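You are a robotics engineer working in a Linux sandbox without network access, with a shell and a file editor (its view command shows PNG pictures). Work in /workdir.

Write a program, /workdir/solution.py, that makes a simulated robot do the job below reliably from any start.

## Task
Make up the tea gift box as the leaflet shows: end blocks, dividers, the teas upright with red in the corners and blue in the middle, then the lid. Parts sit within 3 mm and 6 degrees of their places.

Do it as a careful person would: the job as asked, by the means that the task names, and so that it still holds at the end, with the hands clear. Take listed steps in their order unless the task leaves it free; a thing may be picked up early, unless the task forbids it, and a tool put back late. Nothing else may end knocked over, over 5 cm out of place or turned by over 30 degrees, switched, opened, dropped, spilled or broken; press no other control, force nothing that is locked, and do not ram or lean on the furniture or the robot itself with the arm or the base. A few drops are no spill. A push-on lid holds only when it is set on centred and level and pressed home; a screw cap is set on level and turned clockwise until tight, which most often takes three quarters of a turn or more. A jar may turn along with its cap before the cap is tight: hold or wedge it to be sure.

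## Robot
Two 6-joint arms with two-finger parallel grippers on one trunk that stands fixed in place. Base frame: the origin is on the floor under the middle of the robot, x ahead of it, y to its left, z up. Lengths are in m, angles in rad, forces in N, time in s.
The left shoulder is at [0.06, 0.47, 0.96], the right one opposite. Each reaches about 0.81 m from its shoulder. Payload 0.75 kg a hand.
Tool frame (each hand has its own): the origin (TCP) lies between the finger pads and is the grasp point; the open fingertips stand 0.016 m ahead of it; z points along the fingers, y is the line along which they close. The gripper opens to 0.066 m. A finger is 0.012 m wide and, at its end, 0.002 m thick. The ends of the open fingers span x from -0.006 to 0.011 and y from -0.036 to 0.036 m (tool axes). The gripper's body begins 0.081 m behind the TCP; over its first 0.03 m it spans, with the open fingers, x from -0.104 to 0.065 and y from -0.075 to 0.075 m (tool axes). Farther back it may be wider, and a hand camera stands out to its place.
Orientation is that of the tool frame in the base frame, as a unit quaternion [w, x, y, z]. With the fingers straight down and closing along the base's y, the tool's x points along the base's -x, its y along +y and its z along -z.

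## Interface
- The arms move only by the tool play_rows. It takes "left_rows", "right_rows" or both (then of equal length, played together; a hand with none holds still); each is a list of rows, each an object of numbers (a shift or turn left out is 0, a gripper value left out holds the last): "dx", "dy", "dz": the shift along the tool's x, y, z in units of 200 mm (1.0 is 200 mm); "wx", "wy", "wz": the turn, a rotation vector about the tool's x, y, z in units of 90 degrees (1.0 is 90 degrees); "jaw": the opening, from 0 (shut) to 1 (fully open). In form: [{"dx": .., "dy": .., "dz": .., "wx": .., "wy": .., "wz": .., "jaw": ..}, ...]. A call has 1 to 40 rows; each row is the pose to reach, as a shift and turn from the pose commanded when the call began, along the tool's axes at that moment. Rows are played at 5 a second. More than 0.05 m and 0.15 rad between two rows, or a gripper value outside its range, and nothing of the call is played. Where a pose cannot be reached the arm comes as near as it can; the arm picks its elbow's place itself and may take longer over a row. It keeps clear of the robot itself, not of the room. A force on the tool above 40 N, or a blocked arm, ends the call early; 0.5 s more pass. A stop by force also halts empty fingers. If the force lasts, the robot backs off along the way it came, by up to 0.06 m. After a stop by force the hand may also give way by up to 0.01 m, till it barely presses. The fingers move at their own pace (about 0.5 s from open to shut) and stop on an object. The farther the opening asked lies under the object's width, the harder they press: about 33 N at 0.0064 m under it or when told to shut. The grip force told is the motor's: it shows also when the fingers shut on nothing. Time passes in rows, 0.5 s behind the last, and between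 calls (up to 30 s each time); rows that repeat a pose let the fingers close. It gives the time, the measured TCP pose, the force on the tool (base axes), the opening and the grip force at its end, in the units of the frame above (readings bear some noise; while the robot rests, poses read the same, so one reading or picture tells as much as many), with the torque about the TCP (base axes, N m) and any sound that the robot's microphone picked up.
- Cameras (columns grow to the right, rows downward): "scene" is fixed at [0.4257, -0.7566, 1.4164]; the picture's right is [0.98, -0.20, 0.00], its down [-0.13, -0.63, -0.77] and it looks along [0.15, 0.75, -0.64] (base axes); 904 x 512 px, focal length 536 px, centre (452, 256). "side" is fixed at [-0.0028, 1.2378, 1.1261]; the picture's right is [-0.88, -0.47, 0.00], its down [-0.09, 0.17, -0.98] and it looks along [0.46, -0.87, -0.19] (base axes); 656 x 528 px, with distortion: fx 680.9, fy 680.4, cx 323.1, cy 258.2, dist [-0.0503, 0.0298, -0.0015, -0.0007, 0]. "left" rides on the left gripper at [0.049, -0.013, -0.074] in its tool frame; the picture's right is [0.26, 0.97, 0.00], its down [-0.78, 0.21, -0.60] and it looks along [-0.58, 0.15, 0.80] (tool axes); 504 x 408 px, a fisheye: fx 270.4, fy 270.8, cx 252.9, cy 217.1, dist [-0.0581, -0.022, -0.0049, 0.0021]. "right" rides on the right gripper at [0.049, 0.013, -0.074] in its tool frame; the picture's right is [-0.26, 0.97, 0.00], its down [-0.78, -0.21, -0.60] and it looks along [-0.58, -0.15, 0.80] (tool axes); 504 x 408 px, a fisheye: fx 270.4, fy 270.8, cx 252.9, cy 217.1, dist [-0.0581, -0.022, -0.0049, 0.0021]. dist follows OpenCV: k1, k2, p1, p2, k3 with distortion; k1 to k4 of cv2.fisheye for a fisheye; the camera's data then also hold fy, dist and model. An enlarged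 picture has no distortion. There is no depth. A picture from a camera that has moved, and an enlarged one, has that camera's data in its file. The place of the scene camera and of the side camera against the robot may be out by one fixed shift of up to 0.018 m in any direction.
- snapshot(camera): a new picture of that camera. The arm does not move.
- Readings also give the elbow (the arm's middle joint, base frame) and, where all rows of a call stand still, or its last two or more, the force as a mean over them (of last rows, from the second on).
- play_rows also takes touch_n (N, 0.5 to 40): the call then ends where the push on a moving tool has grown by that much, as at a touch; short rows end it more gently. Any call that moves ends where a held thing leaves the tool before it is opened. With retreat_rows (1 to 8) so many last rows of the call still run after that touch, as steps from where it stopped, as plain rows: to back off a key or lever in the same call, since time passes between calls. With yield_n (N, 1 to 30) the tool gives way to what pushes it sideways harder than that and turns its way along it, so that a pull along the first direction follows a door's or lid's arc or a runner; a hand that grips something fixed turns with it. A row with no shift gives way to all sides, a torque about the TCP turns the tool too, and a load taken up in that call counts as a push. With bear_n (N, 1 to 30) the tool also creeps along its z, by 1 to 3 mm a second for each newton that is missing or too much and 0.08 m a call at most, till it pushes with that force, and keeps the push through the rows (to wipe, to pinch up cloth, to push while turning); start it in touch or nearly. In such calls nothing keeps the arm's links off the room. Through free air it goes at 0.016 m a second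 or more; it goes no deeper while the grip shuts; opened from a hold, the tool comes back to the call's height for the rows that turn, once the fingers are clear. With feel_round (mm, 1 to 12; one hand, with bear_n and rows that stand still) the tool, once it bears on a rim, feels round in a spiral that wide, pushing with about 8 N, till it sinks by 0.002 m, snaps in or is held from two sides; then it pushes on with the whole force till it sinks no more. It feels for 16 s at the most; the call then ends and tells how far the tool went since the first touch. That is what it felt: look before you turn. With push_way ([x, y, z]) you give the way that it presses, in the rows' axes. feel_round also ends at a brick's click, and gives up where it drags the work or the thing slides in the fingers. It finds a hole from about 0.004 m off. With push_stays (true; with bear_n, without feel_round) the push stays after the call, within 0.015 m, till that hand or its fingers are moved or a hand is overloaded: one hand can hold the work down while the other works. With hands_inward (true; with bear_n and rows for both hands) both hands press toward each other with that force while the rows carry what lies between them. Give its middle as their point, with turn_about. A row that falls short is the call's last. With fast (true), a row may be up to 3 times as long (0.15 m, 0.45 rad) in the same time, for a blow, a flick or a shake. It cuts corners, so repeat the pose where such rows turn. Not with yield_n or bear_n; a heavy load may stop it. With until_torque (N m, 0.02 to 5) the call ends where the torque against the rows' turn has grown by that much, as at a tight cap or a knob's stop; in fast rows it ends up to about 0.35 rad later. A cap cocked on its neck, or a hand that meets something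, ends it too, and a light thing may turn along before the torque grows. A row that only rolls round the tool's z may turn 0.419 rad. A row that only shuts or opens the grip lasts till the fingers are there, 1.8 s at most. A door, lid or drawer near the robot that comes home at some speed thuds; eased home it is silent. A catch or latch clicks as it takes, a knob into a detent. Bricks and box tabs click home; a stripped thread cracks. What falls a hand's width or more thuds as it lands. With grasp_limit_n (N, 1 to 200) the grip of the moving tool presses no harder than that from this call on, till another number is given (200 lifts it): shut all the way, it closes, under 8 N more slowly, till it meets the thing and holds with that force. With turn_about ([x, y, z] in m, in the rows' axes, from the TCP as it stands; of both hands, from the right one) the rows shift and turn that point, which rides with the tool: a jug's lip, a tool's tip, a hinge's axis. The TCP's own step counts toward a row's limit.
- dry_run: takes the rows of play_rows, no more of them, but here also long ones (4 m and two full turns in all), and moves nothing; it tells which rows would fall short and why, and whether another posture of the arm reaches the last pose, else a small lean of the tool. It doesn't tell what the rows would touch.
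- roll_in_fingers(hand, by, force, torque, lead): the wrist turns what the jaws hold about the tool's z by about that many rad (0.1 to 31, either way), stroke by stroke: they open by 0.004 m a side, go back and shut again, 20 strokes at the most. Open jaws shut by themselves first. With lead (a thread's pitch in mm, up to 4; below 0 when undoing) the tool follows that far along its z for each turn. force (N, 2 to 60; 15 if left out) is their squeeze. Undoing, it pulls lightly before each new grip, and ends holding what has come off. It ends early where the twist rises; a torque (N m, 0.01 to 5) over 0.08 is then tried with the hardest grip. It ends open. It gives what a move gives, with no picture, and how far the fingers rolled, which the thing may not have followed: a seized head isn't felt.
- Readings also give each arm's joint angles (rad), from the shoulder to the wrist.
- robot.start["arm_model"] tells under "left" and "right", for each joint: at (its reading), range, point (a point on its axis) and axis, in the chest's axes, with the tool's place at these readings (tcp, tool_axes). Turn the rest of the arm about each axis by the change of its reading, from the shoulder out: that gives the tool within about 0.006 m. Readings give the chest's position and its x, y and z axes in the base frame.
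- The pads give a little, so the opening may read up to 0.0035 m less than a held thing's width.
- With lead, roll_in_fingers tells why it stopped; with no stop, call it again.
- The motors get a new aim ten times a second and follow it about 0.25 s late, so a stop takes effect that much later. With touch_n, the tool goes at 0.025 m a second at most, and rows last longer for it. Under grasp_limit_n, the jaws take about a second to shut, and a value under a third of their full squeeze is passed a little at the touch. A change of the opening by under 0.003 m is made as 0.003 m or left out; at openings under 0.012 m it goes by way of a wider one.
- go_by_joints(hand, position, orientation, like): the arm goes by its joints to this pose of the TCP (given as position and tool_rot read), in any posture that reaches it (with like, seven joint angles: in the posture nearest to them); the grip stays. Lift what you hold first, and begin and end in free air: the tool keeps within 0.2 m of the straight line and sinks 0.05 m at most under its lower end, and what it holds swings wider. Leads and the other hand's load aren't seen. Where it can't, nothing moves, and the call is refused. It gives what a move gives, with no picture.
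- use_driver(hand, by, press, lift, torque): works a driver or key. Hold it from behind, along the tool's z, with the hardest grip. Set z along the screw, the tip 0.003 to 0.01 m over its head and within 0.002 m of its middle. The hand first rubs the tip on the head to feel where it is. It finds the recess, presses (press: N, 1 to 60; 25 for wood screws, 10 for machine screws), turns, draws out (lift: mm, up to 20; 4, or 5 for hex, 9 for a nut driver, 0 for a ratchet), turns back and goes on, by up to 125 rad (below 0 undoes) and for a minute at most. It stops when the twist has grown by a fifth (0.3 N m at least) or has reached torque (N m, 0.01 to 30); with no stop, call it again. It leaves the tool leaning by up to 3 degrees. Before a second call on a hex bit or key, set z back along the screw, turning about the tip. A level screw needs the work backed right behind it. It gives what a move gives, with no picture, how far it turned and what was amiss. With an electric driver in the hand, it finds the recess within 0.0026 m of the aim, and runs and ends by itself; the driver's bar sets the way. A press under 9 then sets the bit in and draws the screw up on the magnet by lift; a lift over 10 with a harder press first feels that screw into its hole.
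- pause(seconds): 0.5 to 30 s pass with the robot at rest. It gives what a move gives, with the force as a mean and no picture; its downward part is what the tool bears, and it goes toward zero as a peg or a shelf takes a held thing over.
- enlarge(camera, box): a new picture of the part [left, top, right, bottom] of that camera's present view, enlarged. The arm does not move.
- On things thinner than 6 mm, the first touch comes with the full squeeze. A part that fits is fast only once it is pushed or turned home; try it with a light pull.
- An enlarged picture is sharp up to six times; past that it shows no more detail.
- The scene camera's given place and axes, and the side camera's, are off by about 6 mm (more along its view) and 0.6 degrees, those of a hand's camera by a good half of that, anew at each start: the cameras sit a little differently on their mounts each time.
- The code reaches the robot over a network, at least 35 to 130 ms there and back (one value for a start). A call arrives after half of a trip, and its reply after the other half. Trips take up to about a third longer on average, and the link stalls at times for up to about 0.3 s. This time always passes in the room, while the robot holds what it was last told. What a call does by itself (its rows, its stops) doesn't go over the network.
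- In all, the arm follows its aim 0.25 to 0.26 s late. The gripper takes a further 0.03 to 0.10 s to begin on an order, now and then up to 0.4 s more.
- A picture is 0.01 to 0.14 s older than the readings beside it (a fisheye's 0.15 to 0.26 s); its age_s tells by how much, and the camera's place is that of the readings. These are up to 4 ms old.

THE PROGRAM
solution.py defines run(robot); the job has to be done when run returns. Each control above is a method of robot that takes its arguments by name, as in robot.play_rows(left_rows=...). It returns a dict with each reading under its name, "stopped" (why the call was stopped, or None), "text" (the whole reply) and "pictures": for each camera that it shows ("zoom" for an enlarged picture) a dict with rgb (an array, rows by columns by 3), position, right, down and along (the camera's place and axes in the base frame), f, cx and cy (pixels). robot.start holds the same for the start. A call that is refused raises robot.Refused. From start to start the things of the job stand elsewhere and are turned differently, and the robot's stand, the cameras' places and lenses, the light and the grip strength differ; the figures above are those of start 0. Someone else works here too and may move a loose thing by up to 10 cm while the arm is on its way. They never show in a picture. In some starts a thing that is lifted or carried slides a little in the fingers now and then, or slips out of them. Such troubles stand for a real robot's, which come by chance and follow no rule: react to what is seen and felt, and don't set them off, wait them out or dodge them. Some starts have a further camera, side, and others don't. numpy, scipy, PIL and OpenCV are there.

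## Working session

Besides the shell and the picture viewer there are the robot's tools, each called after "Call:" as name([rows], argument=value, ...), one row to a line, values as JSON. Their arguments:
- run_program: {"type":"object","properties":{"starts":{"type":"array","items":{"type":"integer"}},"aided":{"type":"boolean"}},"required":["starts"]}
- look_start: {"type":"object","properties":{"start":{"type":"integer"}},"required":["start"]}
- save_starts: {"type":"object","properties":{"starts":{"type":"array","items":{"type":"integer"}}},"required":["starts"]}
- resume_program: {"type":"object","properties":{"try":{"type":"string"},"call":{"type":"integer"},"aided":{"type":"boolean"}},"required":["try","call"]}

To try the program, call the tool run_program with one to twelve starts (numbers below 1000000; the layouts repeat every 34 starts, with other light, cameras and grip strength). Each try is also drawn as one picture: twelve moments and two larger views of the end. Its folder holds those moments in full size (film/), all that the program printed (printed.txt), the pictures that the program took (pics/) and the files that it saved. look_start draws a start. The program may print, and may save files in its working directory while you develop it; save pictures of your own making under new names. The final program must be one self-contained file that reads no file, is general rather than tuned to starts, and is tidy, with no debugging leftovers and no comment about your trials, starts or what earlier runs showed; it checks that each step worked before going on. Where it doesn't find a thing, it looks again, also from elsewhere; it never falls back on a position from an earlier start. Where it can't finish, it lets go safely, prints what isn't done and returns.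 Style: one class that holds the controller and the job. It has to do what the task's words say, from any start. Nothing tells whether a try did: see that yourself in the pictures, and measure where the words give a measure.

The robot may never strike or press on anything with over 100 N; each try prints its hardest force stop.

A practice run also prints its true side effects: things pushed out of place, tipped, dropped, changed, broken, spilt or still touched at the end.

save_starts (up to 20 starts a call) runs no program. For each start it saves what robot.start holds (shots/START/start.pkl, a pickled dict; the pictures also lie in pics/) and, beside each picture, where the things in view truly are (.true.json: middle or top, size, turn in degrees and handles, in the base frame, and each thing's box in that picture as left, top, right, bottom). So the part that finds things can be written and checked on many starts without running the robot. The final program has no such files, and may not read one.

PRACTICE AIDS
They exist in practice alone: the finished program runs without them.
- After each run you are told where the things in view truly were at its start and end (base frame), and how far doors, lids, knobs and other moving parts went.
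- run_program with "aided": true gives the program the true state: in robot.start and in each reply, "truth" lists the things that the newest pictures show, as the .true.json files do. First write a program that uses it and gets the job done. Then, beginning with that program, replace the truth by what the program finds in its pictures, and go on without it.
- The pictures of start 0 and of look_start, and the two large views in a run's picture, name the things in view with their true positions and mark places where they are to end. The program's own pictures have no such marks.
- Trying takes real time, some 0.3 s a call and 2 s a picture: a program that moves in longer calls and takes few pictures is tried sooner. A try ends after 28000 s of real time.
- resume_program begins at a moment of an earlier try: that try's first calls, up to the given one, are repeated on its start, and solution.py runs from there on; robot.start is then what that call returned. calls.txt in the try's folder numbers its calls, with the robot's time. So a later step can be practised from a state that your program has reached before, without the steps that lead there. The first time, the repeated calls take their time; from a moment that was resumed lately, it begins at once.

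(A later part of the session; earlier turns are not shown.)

```bash
cd /workdir && cat src/60_handle.py src/70_job.py src/80_run.py
```

```text
    # ------------------------------------------------------------ handling the parts

    def set_jaws(self, arm, opening, **options):
        if not self.send(arm, [arm.command], opening, **options):
            self.anchor(arm)

    def hover(self, arm, tool, opening=None, extra=0.0):
        """Clears the other arm away and travels to a pose straight over this one."""
        self.make_room(arm)
        points = self.outer_points(arm) if opening is None else hand_points(opening)
        self.travel(arm, lifted(tool, CLEAR + extra - apply(tool, points)[:, 2].min()), opening)

    def need(self, arm, thing, *others):
        """Looks at a thing that has to be in view; the box may also show by what stands in it."""
        for _ in range(2):
            seen = self.look(arm, thing, *others)
            if thing in seen or len({id(other) for other in seen if other.parent is thing}) > 2:
                return
        thing.lost |= thing.parent is None and self.setbacks > 0
        raise Setback(f'the {thing.kind} is not seen where it should be')

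    @staticmethod
    def grips(arm, width):
        """Whether the shut fingers have something of this width between them."""
        return max(width - 5 * MM, 0.7 * MM) < arm.opening < width + 3 * MM

    def close_on(self, arm, thing, grasp, opening, width, force):
        """Brings the fingers round a thing by sight and shuts them."""
        planned = self.where(thing)
        self.hover(arm, planned @ grasp, opening)
        self.need(arm, thing, *([thing.parent] if thing.parent else []))
        if np.any(np.array(gap(planned, self.where(thing))) > (25 * MM, 15 * DEG)):
            raise Setback(f'the {thing.kind} has moved')
        self.glide(arm, lifted(self.where(thing) @ grasp, 21 * MM), learn=0.7)
        self.need(arm, thing)
        goal, tips = self.where(thing) @ grasp, PINCH[None, :3, 3]
        axes = rot_z(math.atan2(goal[1, 1], goal[0, 1]))
        self.home_in(arm, lifted(goal, 20 * MM), tips, axes, np.array([3, 4, 6]) * MM)
        self.home_in(arm, goal, tips, axes, np.array([1.3, 2.5, 2.0]) * MM)
        self.set_jaws(arm, 0.0, grasp_limit_n=force)
        if not self.grips(arm, width):
            self.set_jaws(arm, opening)
            raise Setback(f'the fingers did not shut on the {thing.kind}')

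    def pick(self, move):
        arm, thing, grip = move.arm, move.thing, GRIPS[move.thing.kind]
        self.close_on(arm, thing, move.grasp, grip.opening, grip.width, grip.force)
        off = untwist(inv(PINCH) @ inv(self.where(arm.hand)) @ self.where(thing) @ move.grasp @ PINCH)
        kept = (1, 0, 1, 0, 1, len(thing.form.drums))
        sigmas = (1.5, 0.25, 0.25, 0.6, 0.5, 0.35) if grip.width < 5 * MM else (1.2, 1.2, 1.1, 1.2, 1.2, 0.7)
        self.put(thing, arm.hand, PINCH @ twist(off * kept) @ inv(move.held @ PINCH), sigmas)
        self.move, move.tries = move, 0
        self.rise(arm)
        self.need(arm, thing)

    def lay_on_bench(self, thing, T, doubt):
        self.put(thing, None, flat(T[0, 3], T[1, 3], yaw_of(T)), (doubt, doubt, 0, 0, 0, doubt))

    def set_down(self, arm, thing, target):
        self.hover(arm, target @ inv(thing.pose))
        self.look(arm, thing, extra=3)
        self.glide(arm, lifted(target, 12 * MM) @ inv(thing.pose), learn=0.7)
        self.look(arm, thing)
        self.glide(arm, lifted(target, -0.5 * MM) @ inv(thing.pose), step=6 * MM, learn=0)
        self.set_jaws(arm, GRIPS[thing.kind].opening)
        self.lay_on_bench(thing, self.where(thing), 4)
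        self.move = None
        self.lift(arm, 25 * MM)
        self.need(arm, thing)

    def handy_spot(self, arm, thing, grasp):
        """The free spot at which the arm holds a part best in this grasp."""
        spots = self.free_spots(thing)
        costs = self.hold_costs((spots @ grasp)[None])[self.arms.index(arm), 0]
        return spots[np.argmin(costs + self.crowding(spots @ grasp, GRIPS[thing.kind].opening, [thing]))]

    def true_up(self, arm, thing):
        """Presses a divider that has pivoted in the fingers onto the bench, which turns it back."""
        grasp = pose(self.move.held[:3, :3], (inv(thing.pose) @ PINCH)[:3, 3]) @ inv(PINCH)
        tool = self.handy_spot(arm, thing, grasp) @ grasp
        self.hover(arm, tool)
        self.glide(arm, lifted(tool, -1 * MM), step=4 * MM, learn=0)
        self.put(thing, arm.hand, inv(grasp), (2, 0.25, 1.5, 0.6, 1.5, 0.35))
        self.rise(arm)
        self.need(arm, thing)

    def drag(self, site):
        """Pinches a wall of the box and draws it over the bench."""
        costs = self.drag_costs(self.sweeps([site]))[0]
        side, pinch = np.unravel_index(costs.argmin(), costs.shape)
        arm, box = self.arms[side], self.box
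        if costs.min() >= UNREACHABLE:
            raise Setback('the box is out of reach')
        self.close_on(arm, box, WALL_PINCHES[pinch], WALL_OPENING, 3 * MM, 14)
        start, held = box.pose, inv(box.pose) @ self.where(arm.hand)
        distance, angle = gap(start, site)
        count = int(max(distance / (14 * MM), angle / 0.08)) + 4
        eased = (1 - np.cos(np.linspace(0, math.pi, count + 1)[1:])) / 2
        try:
            tools = np.array([between(start, site, t) @ held for t in eased])
            self.play(arm, self.joints_for(arm, lifted(tools, 1 * MM)), learn=0)
        finally:
            self.lay_on_bench(box, self.where(arm.hand) @ inv(held), 6)
            self.set_jaws(arm, WALL_OPENING)
        self.rise(arm)
        self.need(arm, box)

    def seat_of(self, kind, target):
        """Where the parts that are in the box leave room for the next one, in the box's frame."""
        if kind in DIVIDERS:
            a, b = (thing.pose[:2, 3] for thing in self.guides(kind))
            return flat(*(a + b) / 2, wrap(math.atan2(a[1] - b[1], a[0] - b[0]), math.pi / 2)) @ target
        if kind in TEAS:
            middle = np.abs(target[:2, 3]) < PITCH / 2
            return shift(*np.where(middle, self.drift, self.drift / 2 + 0.7 * MM * np.sign(target[:2, 3]))) @ target
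        return target

    def guides(self, kind):
        return {'long': self.filled[:2], 'cross': self.filled[2:4]}.get(kind, [])

    def over(self, thing, seat, height):
        """The tool pose at which a held part is over a seat in the box, with its foot at this height."""
        return self.where(self.box) @ lifted(seat, height - seat[2, 3]) @ inv(thing.pose)

    def in_box(self, thing):
        return inv(self.where(self.box)) @ self.where(thing)

    def watch(self, arm, thing):
        """Looks at a held part, and at the box and the parts that guide it."""
        self.need(arm, thing, self.box, *self.guides(thing.kind))

    def has_reached(self, thing, seat, height, margin):
        """Whether no corner of a held part's foot is more than a margin over where it was to go."""
        feet = corners_of(thing.form)[::2]
        wanted = apply(lifted(seat, height - seat[2, 3]), feet)
        return (apply(self.in_box(thing), feet) - wanted)[:, 2].max() < margin

    def pass_gate(self, arm, thing, gate, mouth):
        """Lines a held part up by sight just over a gap and feels its way in; False if it is held up."""
        self.glide(arm, self.over(thing, mouth(gate), gate.level + (8 if gate.sway else 12) * MM))
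        self.watch(arm, thing)
        goal = self.over(thing, mouth(gate), gate.level + 3.5 * MM)
        self.home_in(arm, goal, apply(thing.pose, corners_of(thing.form)[::2]), (goal @ thing.pose)[:3, :3], gate.play)
        t = np.linspace(0, 1, 41)[1:] if gate.sway else np.ones(1)
        heights = gate.level + np.interp(t, (0, 1), (2.5 * MM, -PROBE_DEPTH))
        path = self.joints_for(arm, np.array([self.over(thing, mouth(gate), height) for height in heights]))
        path[:, 5] += gate.sway * np.sin(8 * math.pi * t)
        self.play(arm, path, learn=0)
        self.loosen(thing, 0.5)
        self.loosen(self.box, 0.25)
        self.watch(arm, thing)
        return self.has_reached(thing, mouth(gate), gate.level - PROBE_DEPTH, 3.0 * MM)

    def pass_gates(self, arm, thing, target):
        """Takes a held part through its gates, trying round about; gives the seat that it found, or None.

        A divider's end that is held up pivots in the fingers, so the other end leads next.
        """
        def mouth(gate):
            return shift(*nudge) @ self.seat_of(thing.kind, target) @ gate.offsets[end]

        gates, outward = GATES[thing.kind], np.where(target[:2, 3] < -MM, -1, 1)
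        level, misses = 0, [0] * len(gates)
        while level < len(gates):
            if sum(misses) == len(PROBES):
                return None
            gate = gates[level]
            nudge = PROBES[misses[level]] * gate.search * outward * (0.7, 1.0, 1.4)[self.move.tries % 3]
            if level == 0:
                nudge[0] -= 0.04 * target[0, 3] * (thing.kind in TEAS)
                end = int(inv(thing.pose)[0, 2] - self.move.held[0, 2] > 0.11)
            if self.pass_gate(arm, thing, gate, mouth):
                level += 1
                continue
            misses[level] += 1
            if level and not self.has_reached(thing, mouth(gates[0]), gates[0].level - PROBE_DEPTH, 2.5 * MM):
                level = 0
        return shift(*nudge / 2) @ self.seat_of(thing.kind, target)

    def sink(self, arm, thing, seat, height):
        """Lowers a part that has found its way in; False if it is held up."""
        start = self.in_box(thing)[2, 3]
        for level in np.linspace(start, height, int(abs(start - height) / (19 * MM)) + 2)[1:]:
            self.glide(arm, self.over(thing, seat, level), step=4 * MM, learn=0)
            self.loosen(thing, 0.2)
            self.watch(arm, thing)
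            if not self.has_reached(thing, seat, max(level, seat[2, 3]), 5 * MM):
                return False
        return True

    def fit_block(self, arm, thing, target):
        """Turns a block that is between the box's sides square to them, and pushes it up to the end wall."""
        self.glide(arm, self.over(thing, self.in_box(thing), 27 * MM), learn=0)
        self.glide(arm, self.over(thing, target @ shift(34 * MM), 25 * MM), learn=0)
        self.watch(arm, thing)
        self.glide(arm, self.over(thing, target @ shift(7 * MM), FLOOR + 6 * MM), step=8 * MM, learn=0.3)
        self.watch(arm, thing)
        self.glide(arm, self.over(thing, target @ shift(-6 * MM), FLOOR + 5 * MM), step=3 * MM, learn=0)
        self.watch(arm, thing)
        return self.has_reached(thing, target, FLOOR, 10 * MM)

    def fit_lid(self, arm, lid, target):
        """Hooks one corner of the lid over the box's, draws the box along by it and lets the rest down."""
        def held(out, height, tip):
            seat = target @ pose(rot(np.array([-1.2, 1, 0]) * tip * DEG), np.array([out, out, 0]) * MM)
            return self.over(lid, seat, height * MM)

        self.glide(arm, held(0, 72, 0))
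        self.watch(arm, lid)
        feet = apply(lid.pose, corners_of(lid.form)[::2])
        for stage in ((0, 64, 0), (2.5, 50, 2.5)):
            self.home_in(arm, held(*stage), feet, (held(*stage) @ lid.pose)[:3, :3], np.array([1.2, 1.2, 2]) * MM)
        stages = [(2.5, 42.5, 2.5), (-4, 42, 2.5), (-6, 35, 0)]
        way = [held(*np.add(a, t * np.subtract(b, a))) for a, b in zip([(2.5, 50, 2.5)] + stages, stages)
               for t in np.linspace(0, 1, 9)[1:]]
        self.play(arm, self.joints_for(arm, np.array(way)), learn=0)
        self.loosen(lid, 0.3)
        self.lay_on_bench(self.box, self.box.pose @ target @ shift(-5 * MM, -5 * MM) @ inv(target), 2.5)
        self.watch(arm, lid)
        return self.has_reached(lid, target, 35 * MM, 3.5 * MM) and self.sink(arm, lid, target, target[2, 3] - 4 * MM)

    def work_in(self, arm, thing, target):
        """Takes a held part through its gates and down to its place; False if it is held up on the way."""
        kind, rest, slant = thing.kind, target[2, 3], np.eye(4)
        if kind == 'block':
            slant = min(BLOCK_SLANTS, key=lambda slant: self.strain(arm, self.over(thing, target @ slant, 0.06)))
        self.hover(arm, self.over(thing, target @ slant, 0.0))
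        if kind == 'lid':
            return self.fit_lid(arm, thing, target)
        self.need(arm, self.box, thing)
        seat = self.pass_gates(arm, thing, target @ slant)
        if seat is None:
            return False
        if kind == 'block':
            return self.fit_block(arm, thing, target)
        drop = self.drop_height(self.over(thing, seat, rest)[None], thing)[0] if kind in TEAS else 0.0
        return self.sink(arm, thing, seat, rest + min(drop, 20 * MM) + 1 * MM)

    def insert(self, arm, thing, index, target):
        """Puts a held part in its place in the box and lets it go."""
        if not self.work_in(arm, thing, target):
            raise Setback(f'the {thing.kind} does not go in')
        self.set_jaws(arm, GRIPS[thing.kind].width + (7 if thing.kind in TEAS else 13) * MM)
        self.put(thing, self.box, target, (1.2, 1.2, 0.6, 0.6, 0.6, 1.2))
        self.filled[index], self.move = thing, None
        self.lift(arm, 25 * MM)
        self.confirm(arm, index, target)

    def confirm(self, arm, index, target):
        """Looks whether a part lies in its place; one that does not counts as spare again."""
        thing = self.filled[index]
        for tries in range(3):
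            seen = thing in self.view_box(arm, 0.5 * tries)
            if seen and (tries or gap(thing.pose, target)[0] < 4.5 * MM):
                break
            self.put(thing, self.box, lifted(target, 5 * MM), (4, 4, 9, 4, 4, 4))
        if not seen or thing.pose[2, 3] - target[2, 3] > 5 * MM or lean_of(thing.pose) > 5 * DEG:
            self.filled[index], thing.lost = None, not seen
            raise Setback(f'the {thing.kind} does not lie in its place')

    def snug(self, index):
        """Pinches a block and the wall behind it together."""
        block, grip = self.filled[index], GRIPS['block']
        grasps = shift(-2 * MM, 0, -20 * MM) @ grip.tools[grip.plain]
        tools = self.where(block) @ grasps
        costs = self.hold_costs(tools[None])[:, 0] + self.crowding(tools, 38 * MM, [block]) + grip.cost[grip.plain]
        costs[[arm not in self.free_arms() for arm in self.arms]] = UNREACHABLE
        side, best = np.unravel_index(costs.argmin(), costs.shape)
        if costs[side, best] < UNREACHABLE:
            arm = self.arms[side]
            self.close_on(arm, block, grasps[best], 38 * MM, 18.5 * MM, 10)
            self.set_jaws(arm, 34 * MM)
            self.put(block, self.box, PLACES[index][1], (0.7, 1.2, 0.4, 0.4, 0.4, 0.5))
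            self.loosen(self.box, 1.0)
            self.view_box(arm)

    def view_box(self, arm, turn=0.0):
        """Looks into the box from above."""
        tools = np.array([self.aim_at(arm, self.box.pose[:2, 3], 0.13, roll) for roll in (0, 0.8, -0.8, 1.6, -1.6)])
        turns = np.abs(self.joints_for(arm, tools)[:, 5] - arm.q[5] - turn)
        self.travel(arm, tools[np.argmin(self.strain(arm, tools) + turns)], JAW_SPAN)
        return self.look(arm, self.box, *[thing for thing in self.filled if thing], extra=0)

    def rehearse(self, arm, tool):
        """Looks at the box from where the hand will be with the lid, which shows the arm's error just there."""
        parts = [thing for thing in self.filled if thing]
        self.hover(arm, self.where(self.box) @ tool, GRIPS['lid'].opening, 70 * MM)
        self.need(arm, self.box, *parts)
        self.glide(arm, lifted(self.where(self.box) @ tool, 30 * MM))
        self.loosen(self.box, 0.5)
        self.look(arm, self.box, *parts)

    def carry_out(self, move):
        if move.cost >= UNREACHABLE:
            raise Setback(f'no way is found to move the {move.thing.kind}')
        self.turn_frame(move.thing, move.turn)
        if move.thing.kind == 'lid' and move.place is not None:
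            self.rehearse(move.arm, move.target @ move.grasp)
        self.pick(move)
        self.deliver()

    def deliver(self):
        """Takes the held part where it is to go. One that keeps failing is set aside, to be taken anew."""
        move, arm, thing = self.move, self.move.arm, self.move.thing
        move.tries += 1
        if thing.kind in DIVIDERS and gap(inv(thing.pose), move.held)[1] > 11 * DEG:
            self.true_up(arm, thing)
        if move.tries > 2 and thing.kind not in DIVIDERS:
            self.set_down(arm, thing, self.handy_spot(arm, thing, inv(thing.pose)))
        elif move.place is None:
            self.set_down(arm, thing, move.target)
        else:
            self.insert(arm, thing, move.place, move.target)

    # ------------------------------------------------------------ the job

    def open_places(self):
        """The places of the present phase that are still to be filled."""
        empty = [index for index, thing in enumerate(self.filled) if thing is None]
        phase = next(phase for phase in PHASES if PLACES[empty[0]][0] in phase)
        return [index for index in empty if PLACES[index][0] in phase]

    def move_box(self, places):
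        """Drags the box to where the arms reach these places well, clearing its way first."""
        for _ in range(3):
            site = self.choose_site(places)
            if site is None:
                return
            sweep = self.sweeps([site])
            for thing, blocked in zip(*self.in_the_way(sweep)):
                if blocked[0]:
                    self.carry_out(self.staging(thing, sweep=sweep[0]))
            self.drag(site)

    def take_stock(self):
        """Finds whatever is not known, and learns which way round the blocks and the rack stand."""
        for thing in self.things:
            if thing.lost and self.bench is not None:
                spot = self.where(thing)[:2, 3]
                self.survey(min(self.free_arms(), key=lambda arm: -arm.side * spot[1]), [spot])
        for turn in range(3):
            for arm in self.arms:
                if arm.gains is None or any(thing.lost for thing in self.things):
                    aside = self.rng.uniform(-0.06, 0.06, 2) * (turn + self.setbacks > 0)
                    self.survey(arm, SURVEYS[arm.name] + aside)
        for thing in self.things:
            if thing.lost:
                raise Setback(f'a {thing.kind} is not found')
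            if not thing.sides_known:
                self.inspect(thing)
        if self.bench is None:
            corners = np.vstack([apply(thing.pose, corners_of(thing.form)) for thing in self.on_bench()])
            self.bench = np.array([corners.min(0), corners.max(0)])[:, :2]
            self.split_rack()
            for radius in (0.35, 0.25):
                self.follow(self.eye, self.overview(self.box.pose[:3, 3], radius), [self.box], 8, self.things)

    def step(self):
        """Fills one more place, or brings a part nearer to it."""
        self.take_stock()
        places = self.open_places()
        for index, block in enumerate(self.filled[:2]):
            if block and places[0] in (2, 3):
                if apply(inv(PLACES[index][1]) @ block.pose, [(0, -0.068, 0), (0, 0.068, 0)])[:, 0].max() > 1.5 * MM:
                    self.snug(index)
        if self.move:
            return self.deliver()
        if not any(thing.kind in TEAS for thing in self.filled if thing):
            if all(self.filled[:6]):
                middles = np.array([thing.pose[:2, 3] for thing in self.filled[2:6]])
                self.drift = np.clip([middles[2:, 0].mean(), middles[:2, 1].mean()], -MM, MM)
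            self.move_box(places)
        self.carry_out(self.next_move(places))

    def recover(self):
        """After a setback, a part that has left the fingers counts as lost."""
        if self.move:
            arm, thing = self.move.arm, self.move.thing
            self.take_reply(self.robot.pause(seconds=1.0))
            if not self.grips(arm, GRIPS[thing.kind].width):
                self.lay_on_bench(thing, self.where(thing), 30)
                thing.lost, self.move = True, None
                self.set_jaws(arm, JAW_SPAN)

    def do_job(self):
        for arm in self.arms:
            self.anchor(arm)
        done = 0
        for _ in range(120):
            if all(self.filled) or self.setbacks > 8:
                break
            try:
                self.step()
            except Setback as trouble:
                print('Setback:', trouble)
                self.setbacks += 1
                self.recover()
            if sum(map(bool, self.filled)) > done:
                done, self.setbacks = sum(map(bool, self.filled)), 0
        self.wind_up()

    def wind_up(self):
        """Sets down what is still held, takes the hands away and tells how the job stands."""
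        for _ in range(3):
            try:
                if self.move:
                    arm, thing = self.move.arm, self.move.thing
                    self.set_down(arm, thing, self.handy_spot(arm, thing, inv(thing.pose)))
                for arm in self.arms:
                    self.park(arm)
                break
            except Setback:
                self.recover()
        missing = [kind for (kind, _), thing in zip(PLACES, self.filled) if thing is None]
        print('Not done, still to be put in: ' + ', '.join(missing) if missing else 'The gift box is made up.')


def run(robot):
    TeaBoxJob(robot).do_job()
```

```bash
cd /workdir && cat tail.py tail_dev.py cfg.json; ls runs | awk -F_ '{print $1}' | uniq -c | tail -30
```

```text
# ================================================================ DEV
import pickle, time, os, traceback, copy
cv2.setNumThreads(1)
np.set_printoptions(precision=2, suppress=True, linewidth=200)
U6 = np.array([MM] * 3 + [DEG] * 3)


class Spy:
    def __init__(s, robot):
        s.robot, s.start, s.Refused, s.log, s.n, s.tag = robot, robot.start, robot.Refused, [], 0, ''

    def __getattr__(s, name):
        def call(**k):
            s.n += 1
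            r = getattr(s.robot, name)(**k)
            s.last = r
            e = {a: b for a, b in r.items() if a != 'pictures'}
            e.update(name=name, n=s.n, tag=s.tag, args={a: b for a, b in k.items() if not a.endswith('_rows')})
            s.log.append(e)
            if r.get('stopped'):
                print(f'#{s.n} t=0 STOPPED', r['stopped'], file=open('log.txt', 'a'))
            return r
        return call


def state_of(job):
    return {k: v for k, v in vars(job).items() if k not in ('robot', 'reply')} | {
        'reply': {a: b for a, b in job.reply.items() if a != 'pictures'}}


def dump(job, name, **more):
    os.makedirs('st', exist_ok=True)
    if 'picture' in more:
        more['picture'] = dict(more['picture'], rgb=None, jpg=cv2.imencode('.jpg', more['picture']['rgb'], [cv2.IMWRITE_JPEG_QUALITY, 97, cv2.IMWRITE_JPEG_SAMPLING_FACTOR, cv2.IMWRITE_JPEG_SAMPLING_FACTOR_444])[1])
    pickle.dump(dict(state=state_of(job), n=job.robot.n, **more), open(f'st/{name}.pkl', 'wb'))


CFG = @CFG@


class Dev(TeaBoxJob):
    def say(s, *a):
        print(f"#{s.robot.n} t={s.reply['time']:.0f}", *a, file=open('log.txt', 'a'))

    def photograph(s, arm):
        p = super().photograph(arm)
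        s.truth = s.robot.log[-1].get('truth')
        dump(s, f'look{s.robot.n:04d}', picture=p, arm=arm.name)
        return p

    def overview(s, point, radius):
        v = super().overview(point, radius)
        dump(s, f'look{s.robot.n:04d}', picture=s.robot.last['pictures']['zoom'], arm='scene')
        s.robot.notes = ['E:']
        return v

    def check(s, arm, view, thing):
        s.fits = []
        r = super().check(arm, view, thing)
        f = s.fits[-1]
        if f or r is not None:
          s.robot.notes.append(f"{thing.kind[:3]}{ {True: '', False: '!NO', None: '?'}[r]}" + (f"({f.support:.2f},{f.cover:.1f},{f.share:.0f}){'*' * (len(s.fits) - 1)}" if f else ''))
        s.fits = []
        return r

    def fit_thing(s, *a, **k):
        f = super().fit_thing(*a, **k)
        getattr(s, 'fits', []).append(f)
        return f

    def follow(s, arm, *a, **k):
        if s.robot.notes:
            s.say('   eye', ' '.join(s.robot.notes), s.held_text(arm))
        s.robot.notes = []
        r = super().follow(arm, *a, **k)
        s.say('   look', arm.name[0], ' '.join(s.robot.notes), s.held_text(arm))
        s.robot.notes = []
        return r

    def held_text(s, arm):
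        for t in s.things:
            if t.parent is arm.hand:
                seat = getattr(s, 'seat', None)
                base = s.where(s.box) @ s.seat_of(t.kind, seat) if seat is not None else np.eye(4)
                return f'| in hand {untwist(inv(s.grasp @ PINCH) @ inv(t.pose) @ PINCH) / U6}' + (f' seat {untwist(inv(base) @ s.where(t)) / U6}' if seat is not None else '')
        return ''

    def play(s, arm, path, learn=0.35, opening=None):
        free = learn
        q0, lag = arm.q.copy(), arm.lag.copy()
        try:
            super().play(arm, path, learn, opening)
        finally:
            s.robot.moves.append(dict(n=s.robot.n, arm=arm.name, q0=q0, path=path, q=arm.q.copy(), cmd=arm_joints(arm.command), lag=lag, free=free))
            off = arm_pose(arm.q)[0] @ PINCH
            off = (off[:3, 3] - (arm_pose(path[-1])[0] @ PINCH)[:3, 3]) / MM
            s.say('   move', arm.name[0], len(path), f'L{learn}', 'miss', off, 'F', s.reply[arm.name + '_ft_force'], s.reply.get('sound') or '')

    def set_jaws(s, arm, opening, **k):
        super().set_jaws(arm, opening, **k)
        s.say('   jaws', arm.name[0], f'{opening * 1e3:.0f} -> {arm.opening * 1e3:.1f}', s.reply[arm.name + '_grip_force'])

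    def carry_out(s, m):
        if m.cost < 1e3:
            s.say('MOVE', m.thing.kind, m.arm.name, 'place', m.place, f'cost {m.cost:.1f} tilt {math.acos(-m.grasp[2, 2]) / DEG:.0f}', s.where(m.thing)[:2, 3])
            s.grasp, s.seat = m.grasp, m.target if m.place is not None else None
        super().carry_out(m)

    def deliver(s):
        m = s.move
        if m.tries: s.say('NOTE again', m.tries)
        super().deliver()
        s.say('DONE', m.thing.kind, untwist(inv(m.target) @ m.thing.pose) / U6)

    def recover(s):
        import sys
        s.say('SETBACK', sys.exc_info()[1])
        super().recover()

    def survey(s, arm, aims):
        s.say('SURVEY' if s.bench is None else 'NOTE survey', arm.name, len(aims), [t.kind for t in s.things if t.lost] if s.bench is not None else '')
        super().survey(arm, aims)

    def view_box(s, arm, *a):
        r = super().view_box(arm, *a)
        s.say('VIEW', ' | '.join(f'{t.kind[:3]} {np.round(untwist(inv(turned_like(PLACES[i][1], t.pose, t.form.repeats)) @ t.pose) / U6, 1)}' for i, t in enumerate(s.filled) if t))
        if s.truth:
            tr = s.truth['things'] if isinstance(s.truth, dict) else s.truth
            box = [t for t in tr if t['name'] == 'tea gift box']
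            if box:
                B = flat(*box[0]['centre'][:2], box[0]['yaw'] * DEG, .74)
                B = turned_like(B, s.box.pose, 2)
                out = []
                for t in tr:
                    p = apply(inv(B), t['centre']) / MM
                    if np.abs(p[:2]).max() < 90 and t is not box[0]:
                        out.append(f"{t['name'][:6]} {np.round(p, 1)} y{wrap(t['yaw'] - yaw_of(B) / DEG, 90):.0f} t{t['tilt']}")
                s.say('TRUE', ' | '.join(out))
        return r

    def true_up(s, *a):
        s.say('NOTE true up')
        super().true_up(*a)

    def pass_gate(s, arm, thing, gate, *a):
        n = s.robot.n
        r = super().pass_gate(arm, thing, gate, *a)
        s.say('GATE', thing.kind, f'{gate.level * 1e3:.0f}', 'ok' if r else 'BLOCKED', f'calls {s.robot.n - n}')
        return r

    def sink(s, arm, thing, seat, height):
        r = super().sink(arm, thing, seat, height)
        s.say('SINK', thing.kind, f'{height * 1e3:.0f}', 'ok' if r else 'BLOCKED')
        return r

    def fit_lid(s, *a):
        r = super().fit_lid(*a)
        s.say('GATE lid', 'ok' if r else 'BLOCKED')
        return r

    def snug(s, index):
        s.say('SNUG', index)
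        super().snug(index)

    def drag(s, site):
        s.say('DRAG', s.box.pose[:2, 3], yaw_of(s.box.pose) / DEG, '->', site[:2, 3], yaw_of(site) / DEG)
        super().drag(site)
        s.say('DRAGGED', untwist(inv(site) @ s.box.pose) / U6)

    def side_evidence(s, arm, view, thing):
        e = super().side_evidence(arm, view, thing)
        s.say('SIDE', thing.kind, thing.pose[:2, 3], f'{yaw_of(thing.pose) / DEG:.0f} evidence {e:.1f}')
        return e

    def step(s):
        dump(s, f'step{s.robot.n:04d}')
        s.say('STEP', sum(t is not None for t in s.filled))
        super().step()


def run(robot):
    spy = Spy(robot)
    spy.moves, spy.notes = [], []
    if CFG.get('resume'):
        d = pickle.load(open('/workdir/runs/' + CFG['resume'], 'rb'))
        job = Dev.__new__(Dev)
        vars(job).update(d['state'])
        job.robot, spy.n = spy, d['n']
        job.robot.start = robot.start
        for t in job.things:
            t.form = FULL_RACK if t.kind == 'rack' and len(t.form.solids) > 1 else SHAPES[t.kind]
    else:
        job = Dev(spy)
    try:
        job.do_job()
    except Exception:
        traceback.print_exc(file=__import__('sys').stdout)
    finally:
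        dump(job, 'end')
        pickle.dump(dict(log=spy.log, moves=spy.moves), open('log.pkl', 'wb'))
{}
      4 019
      1 020
      1 021
      8 022
     12 023
      1 024
      4 025
```

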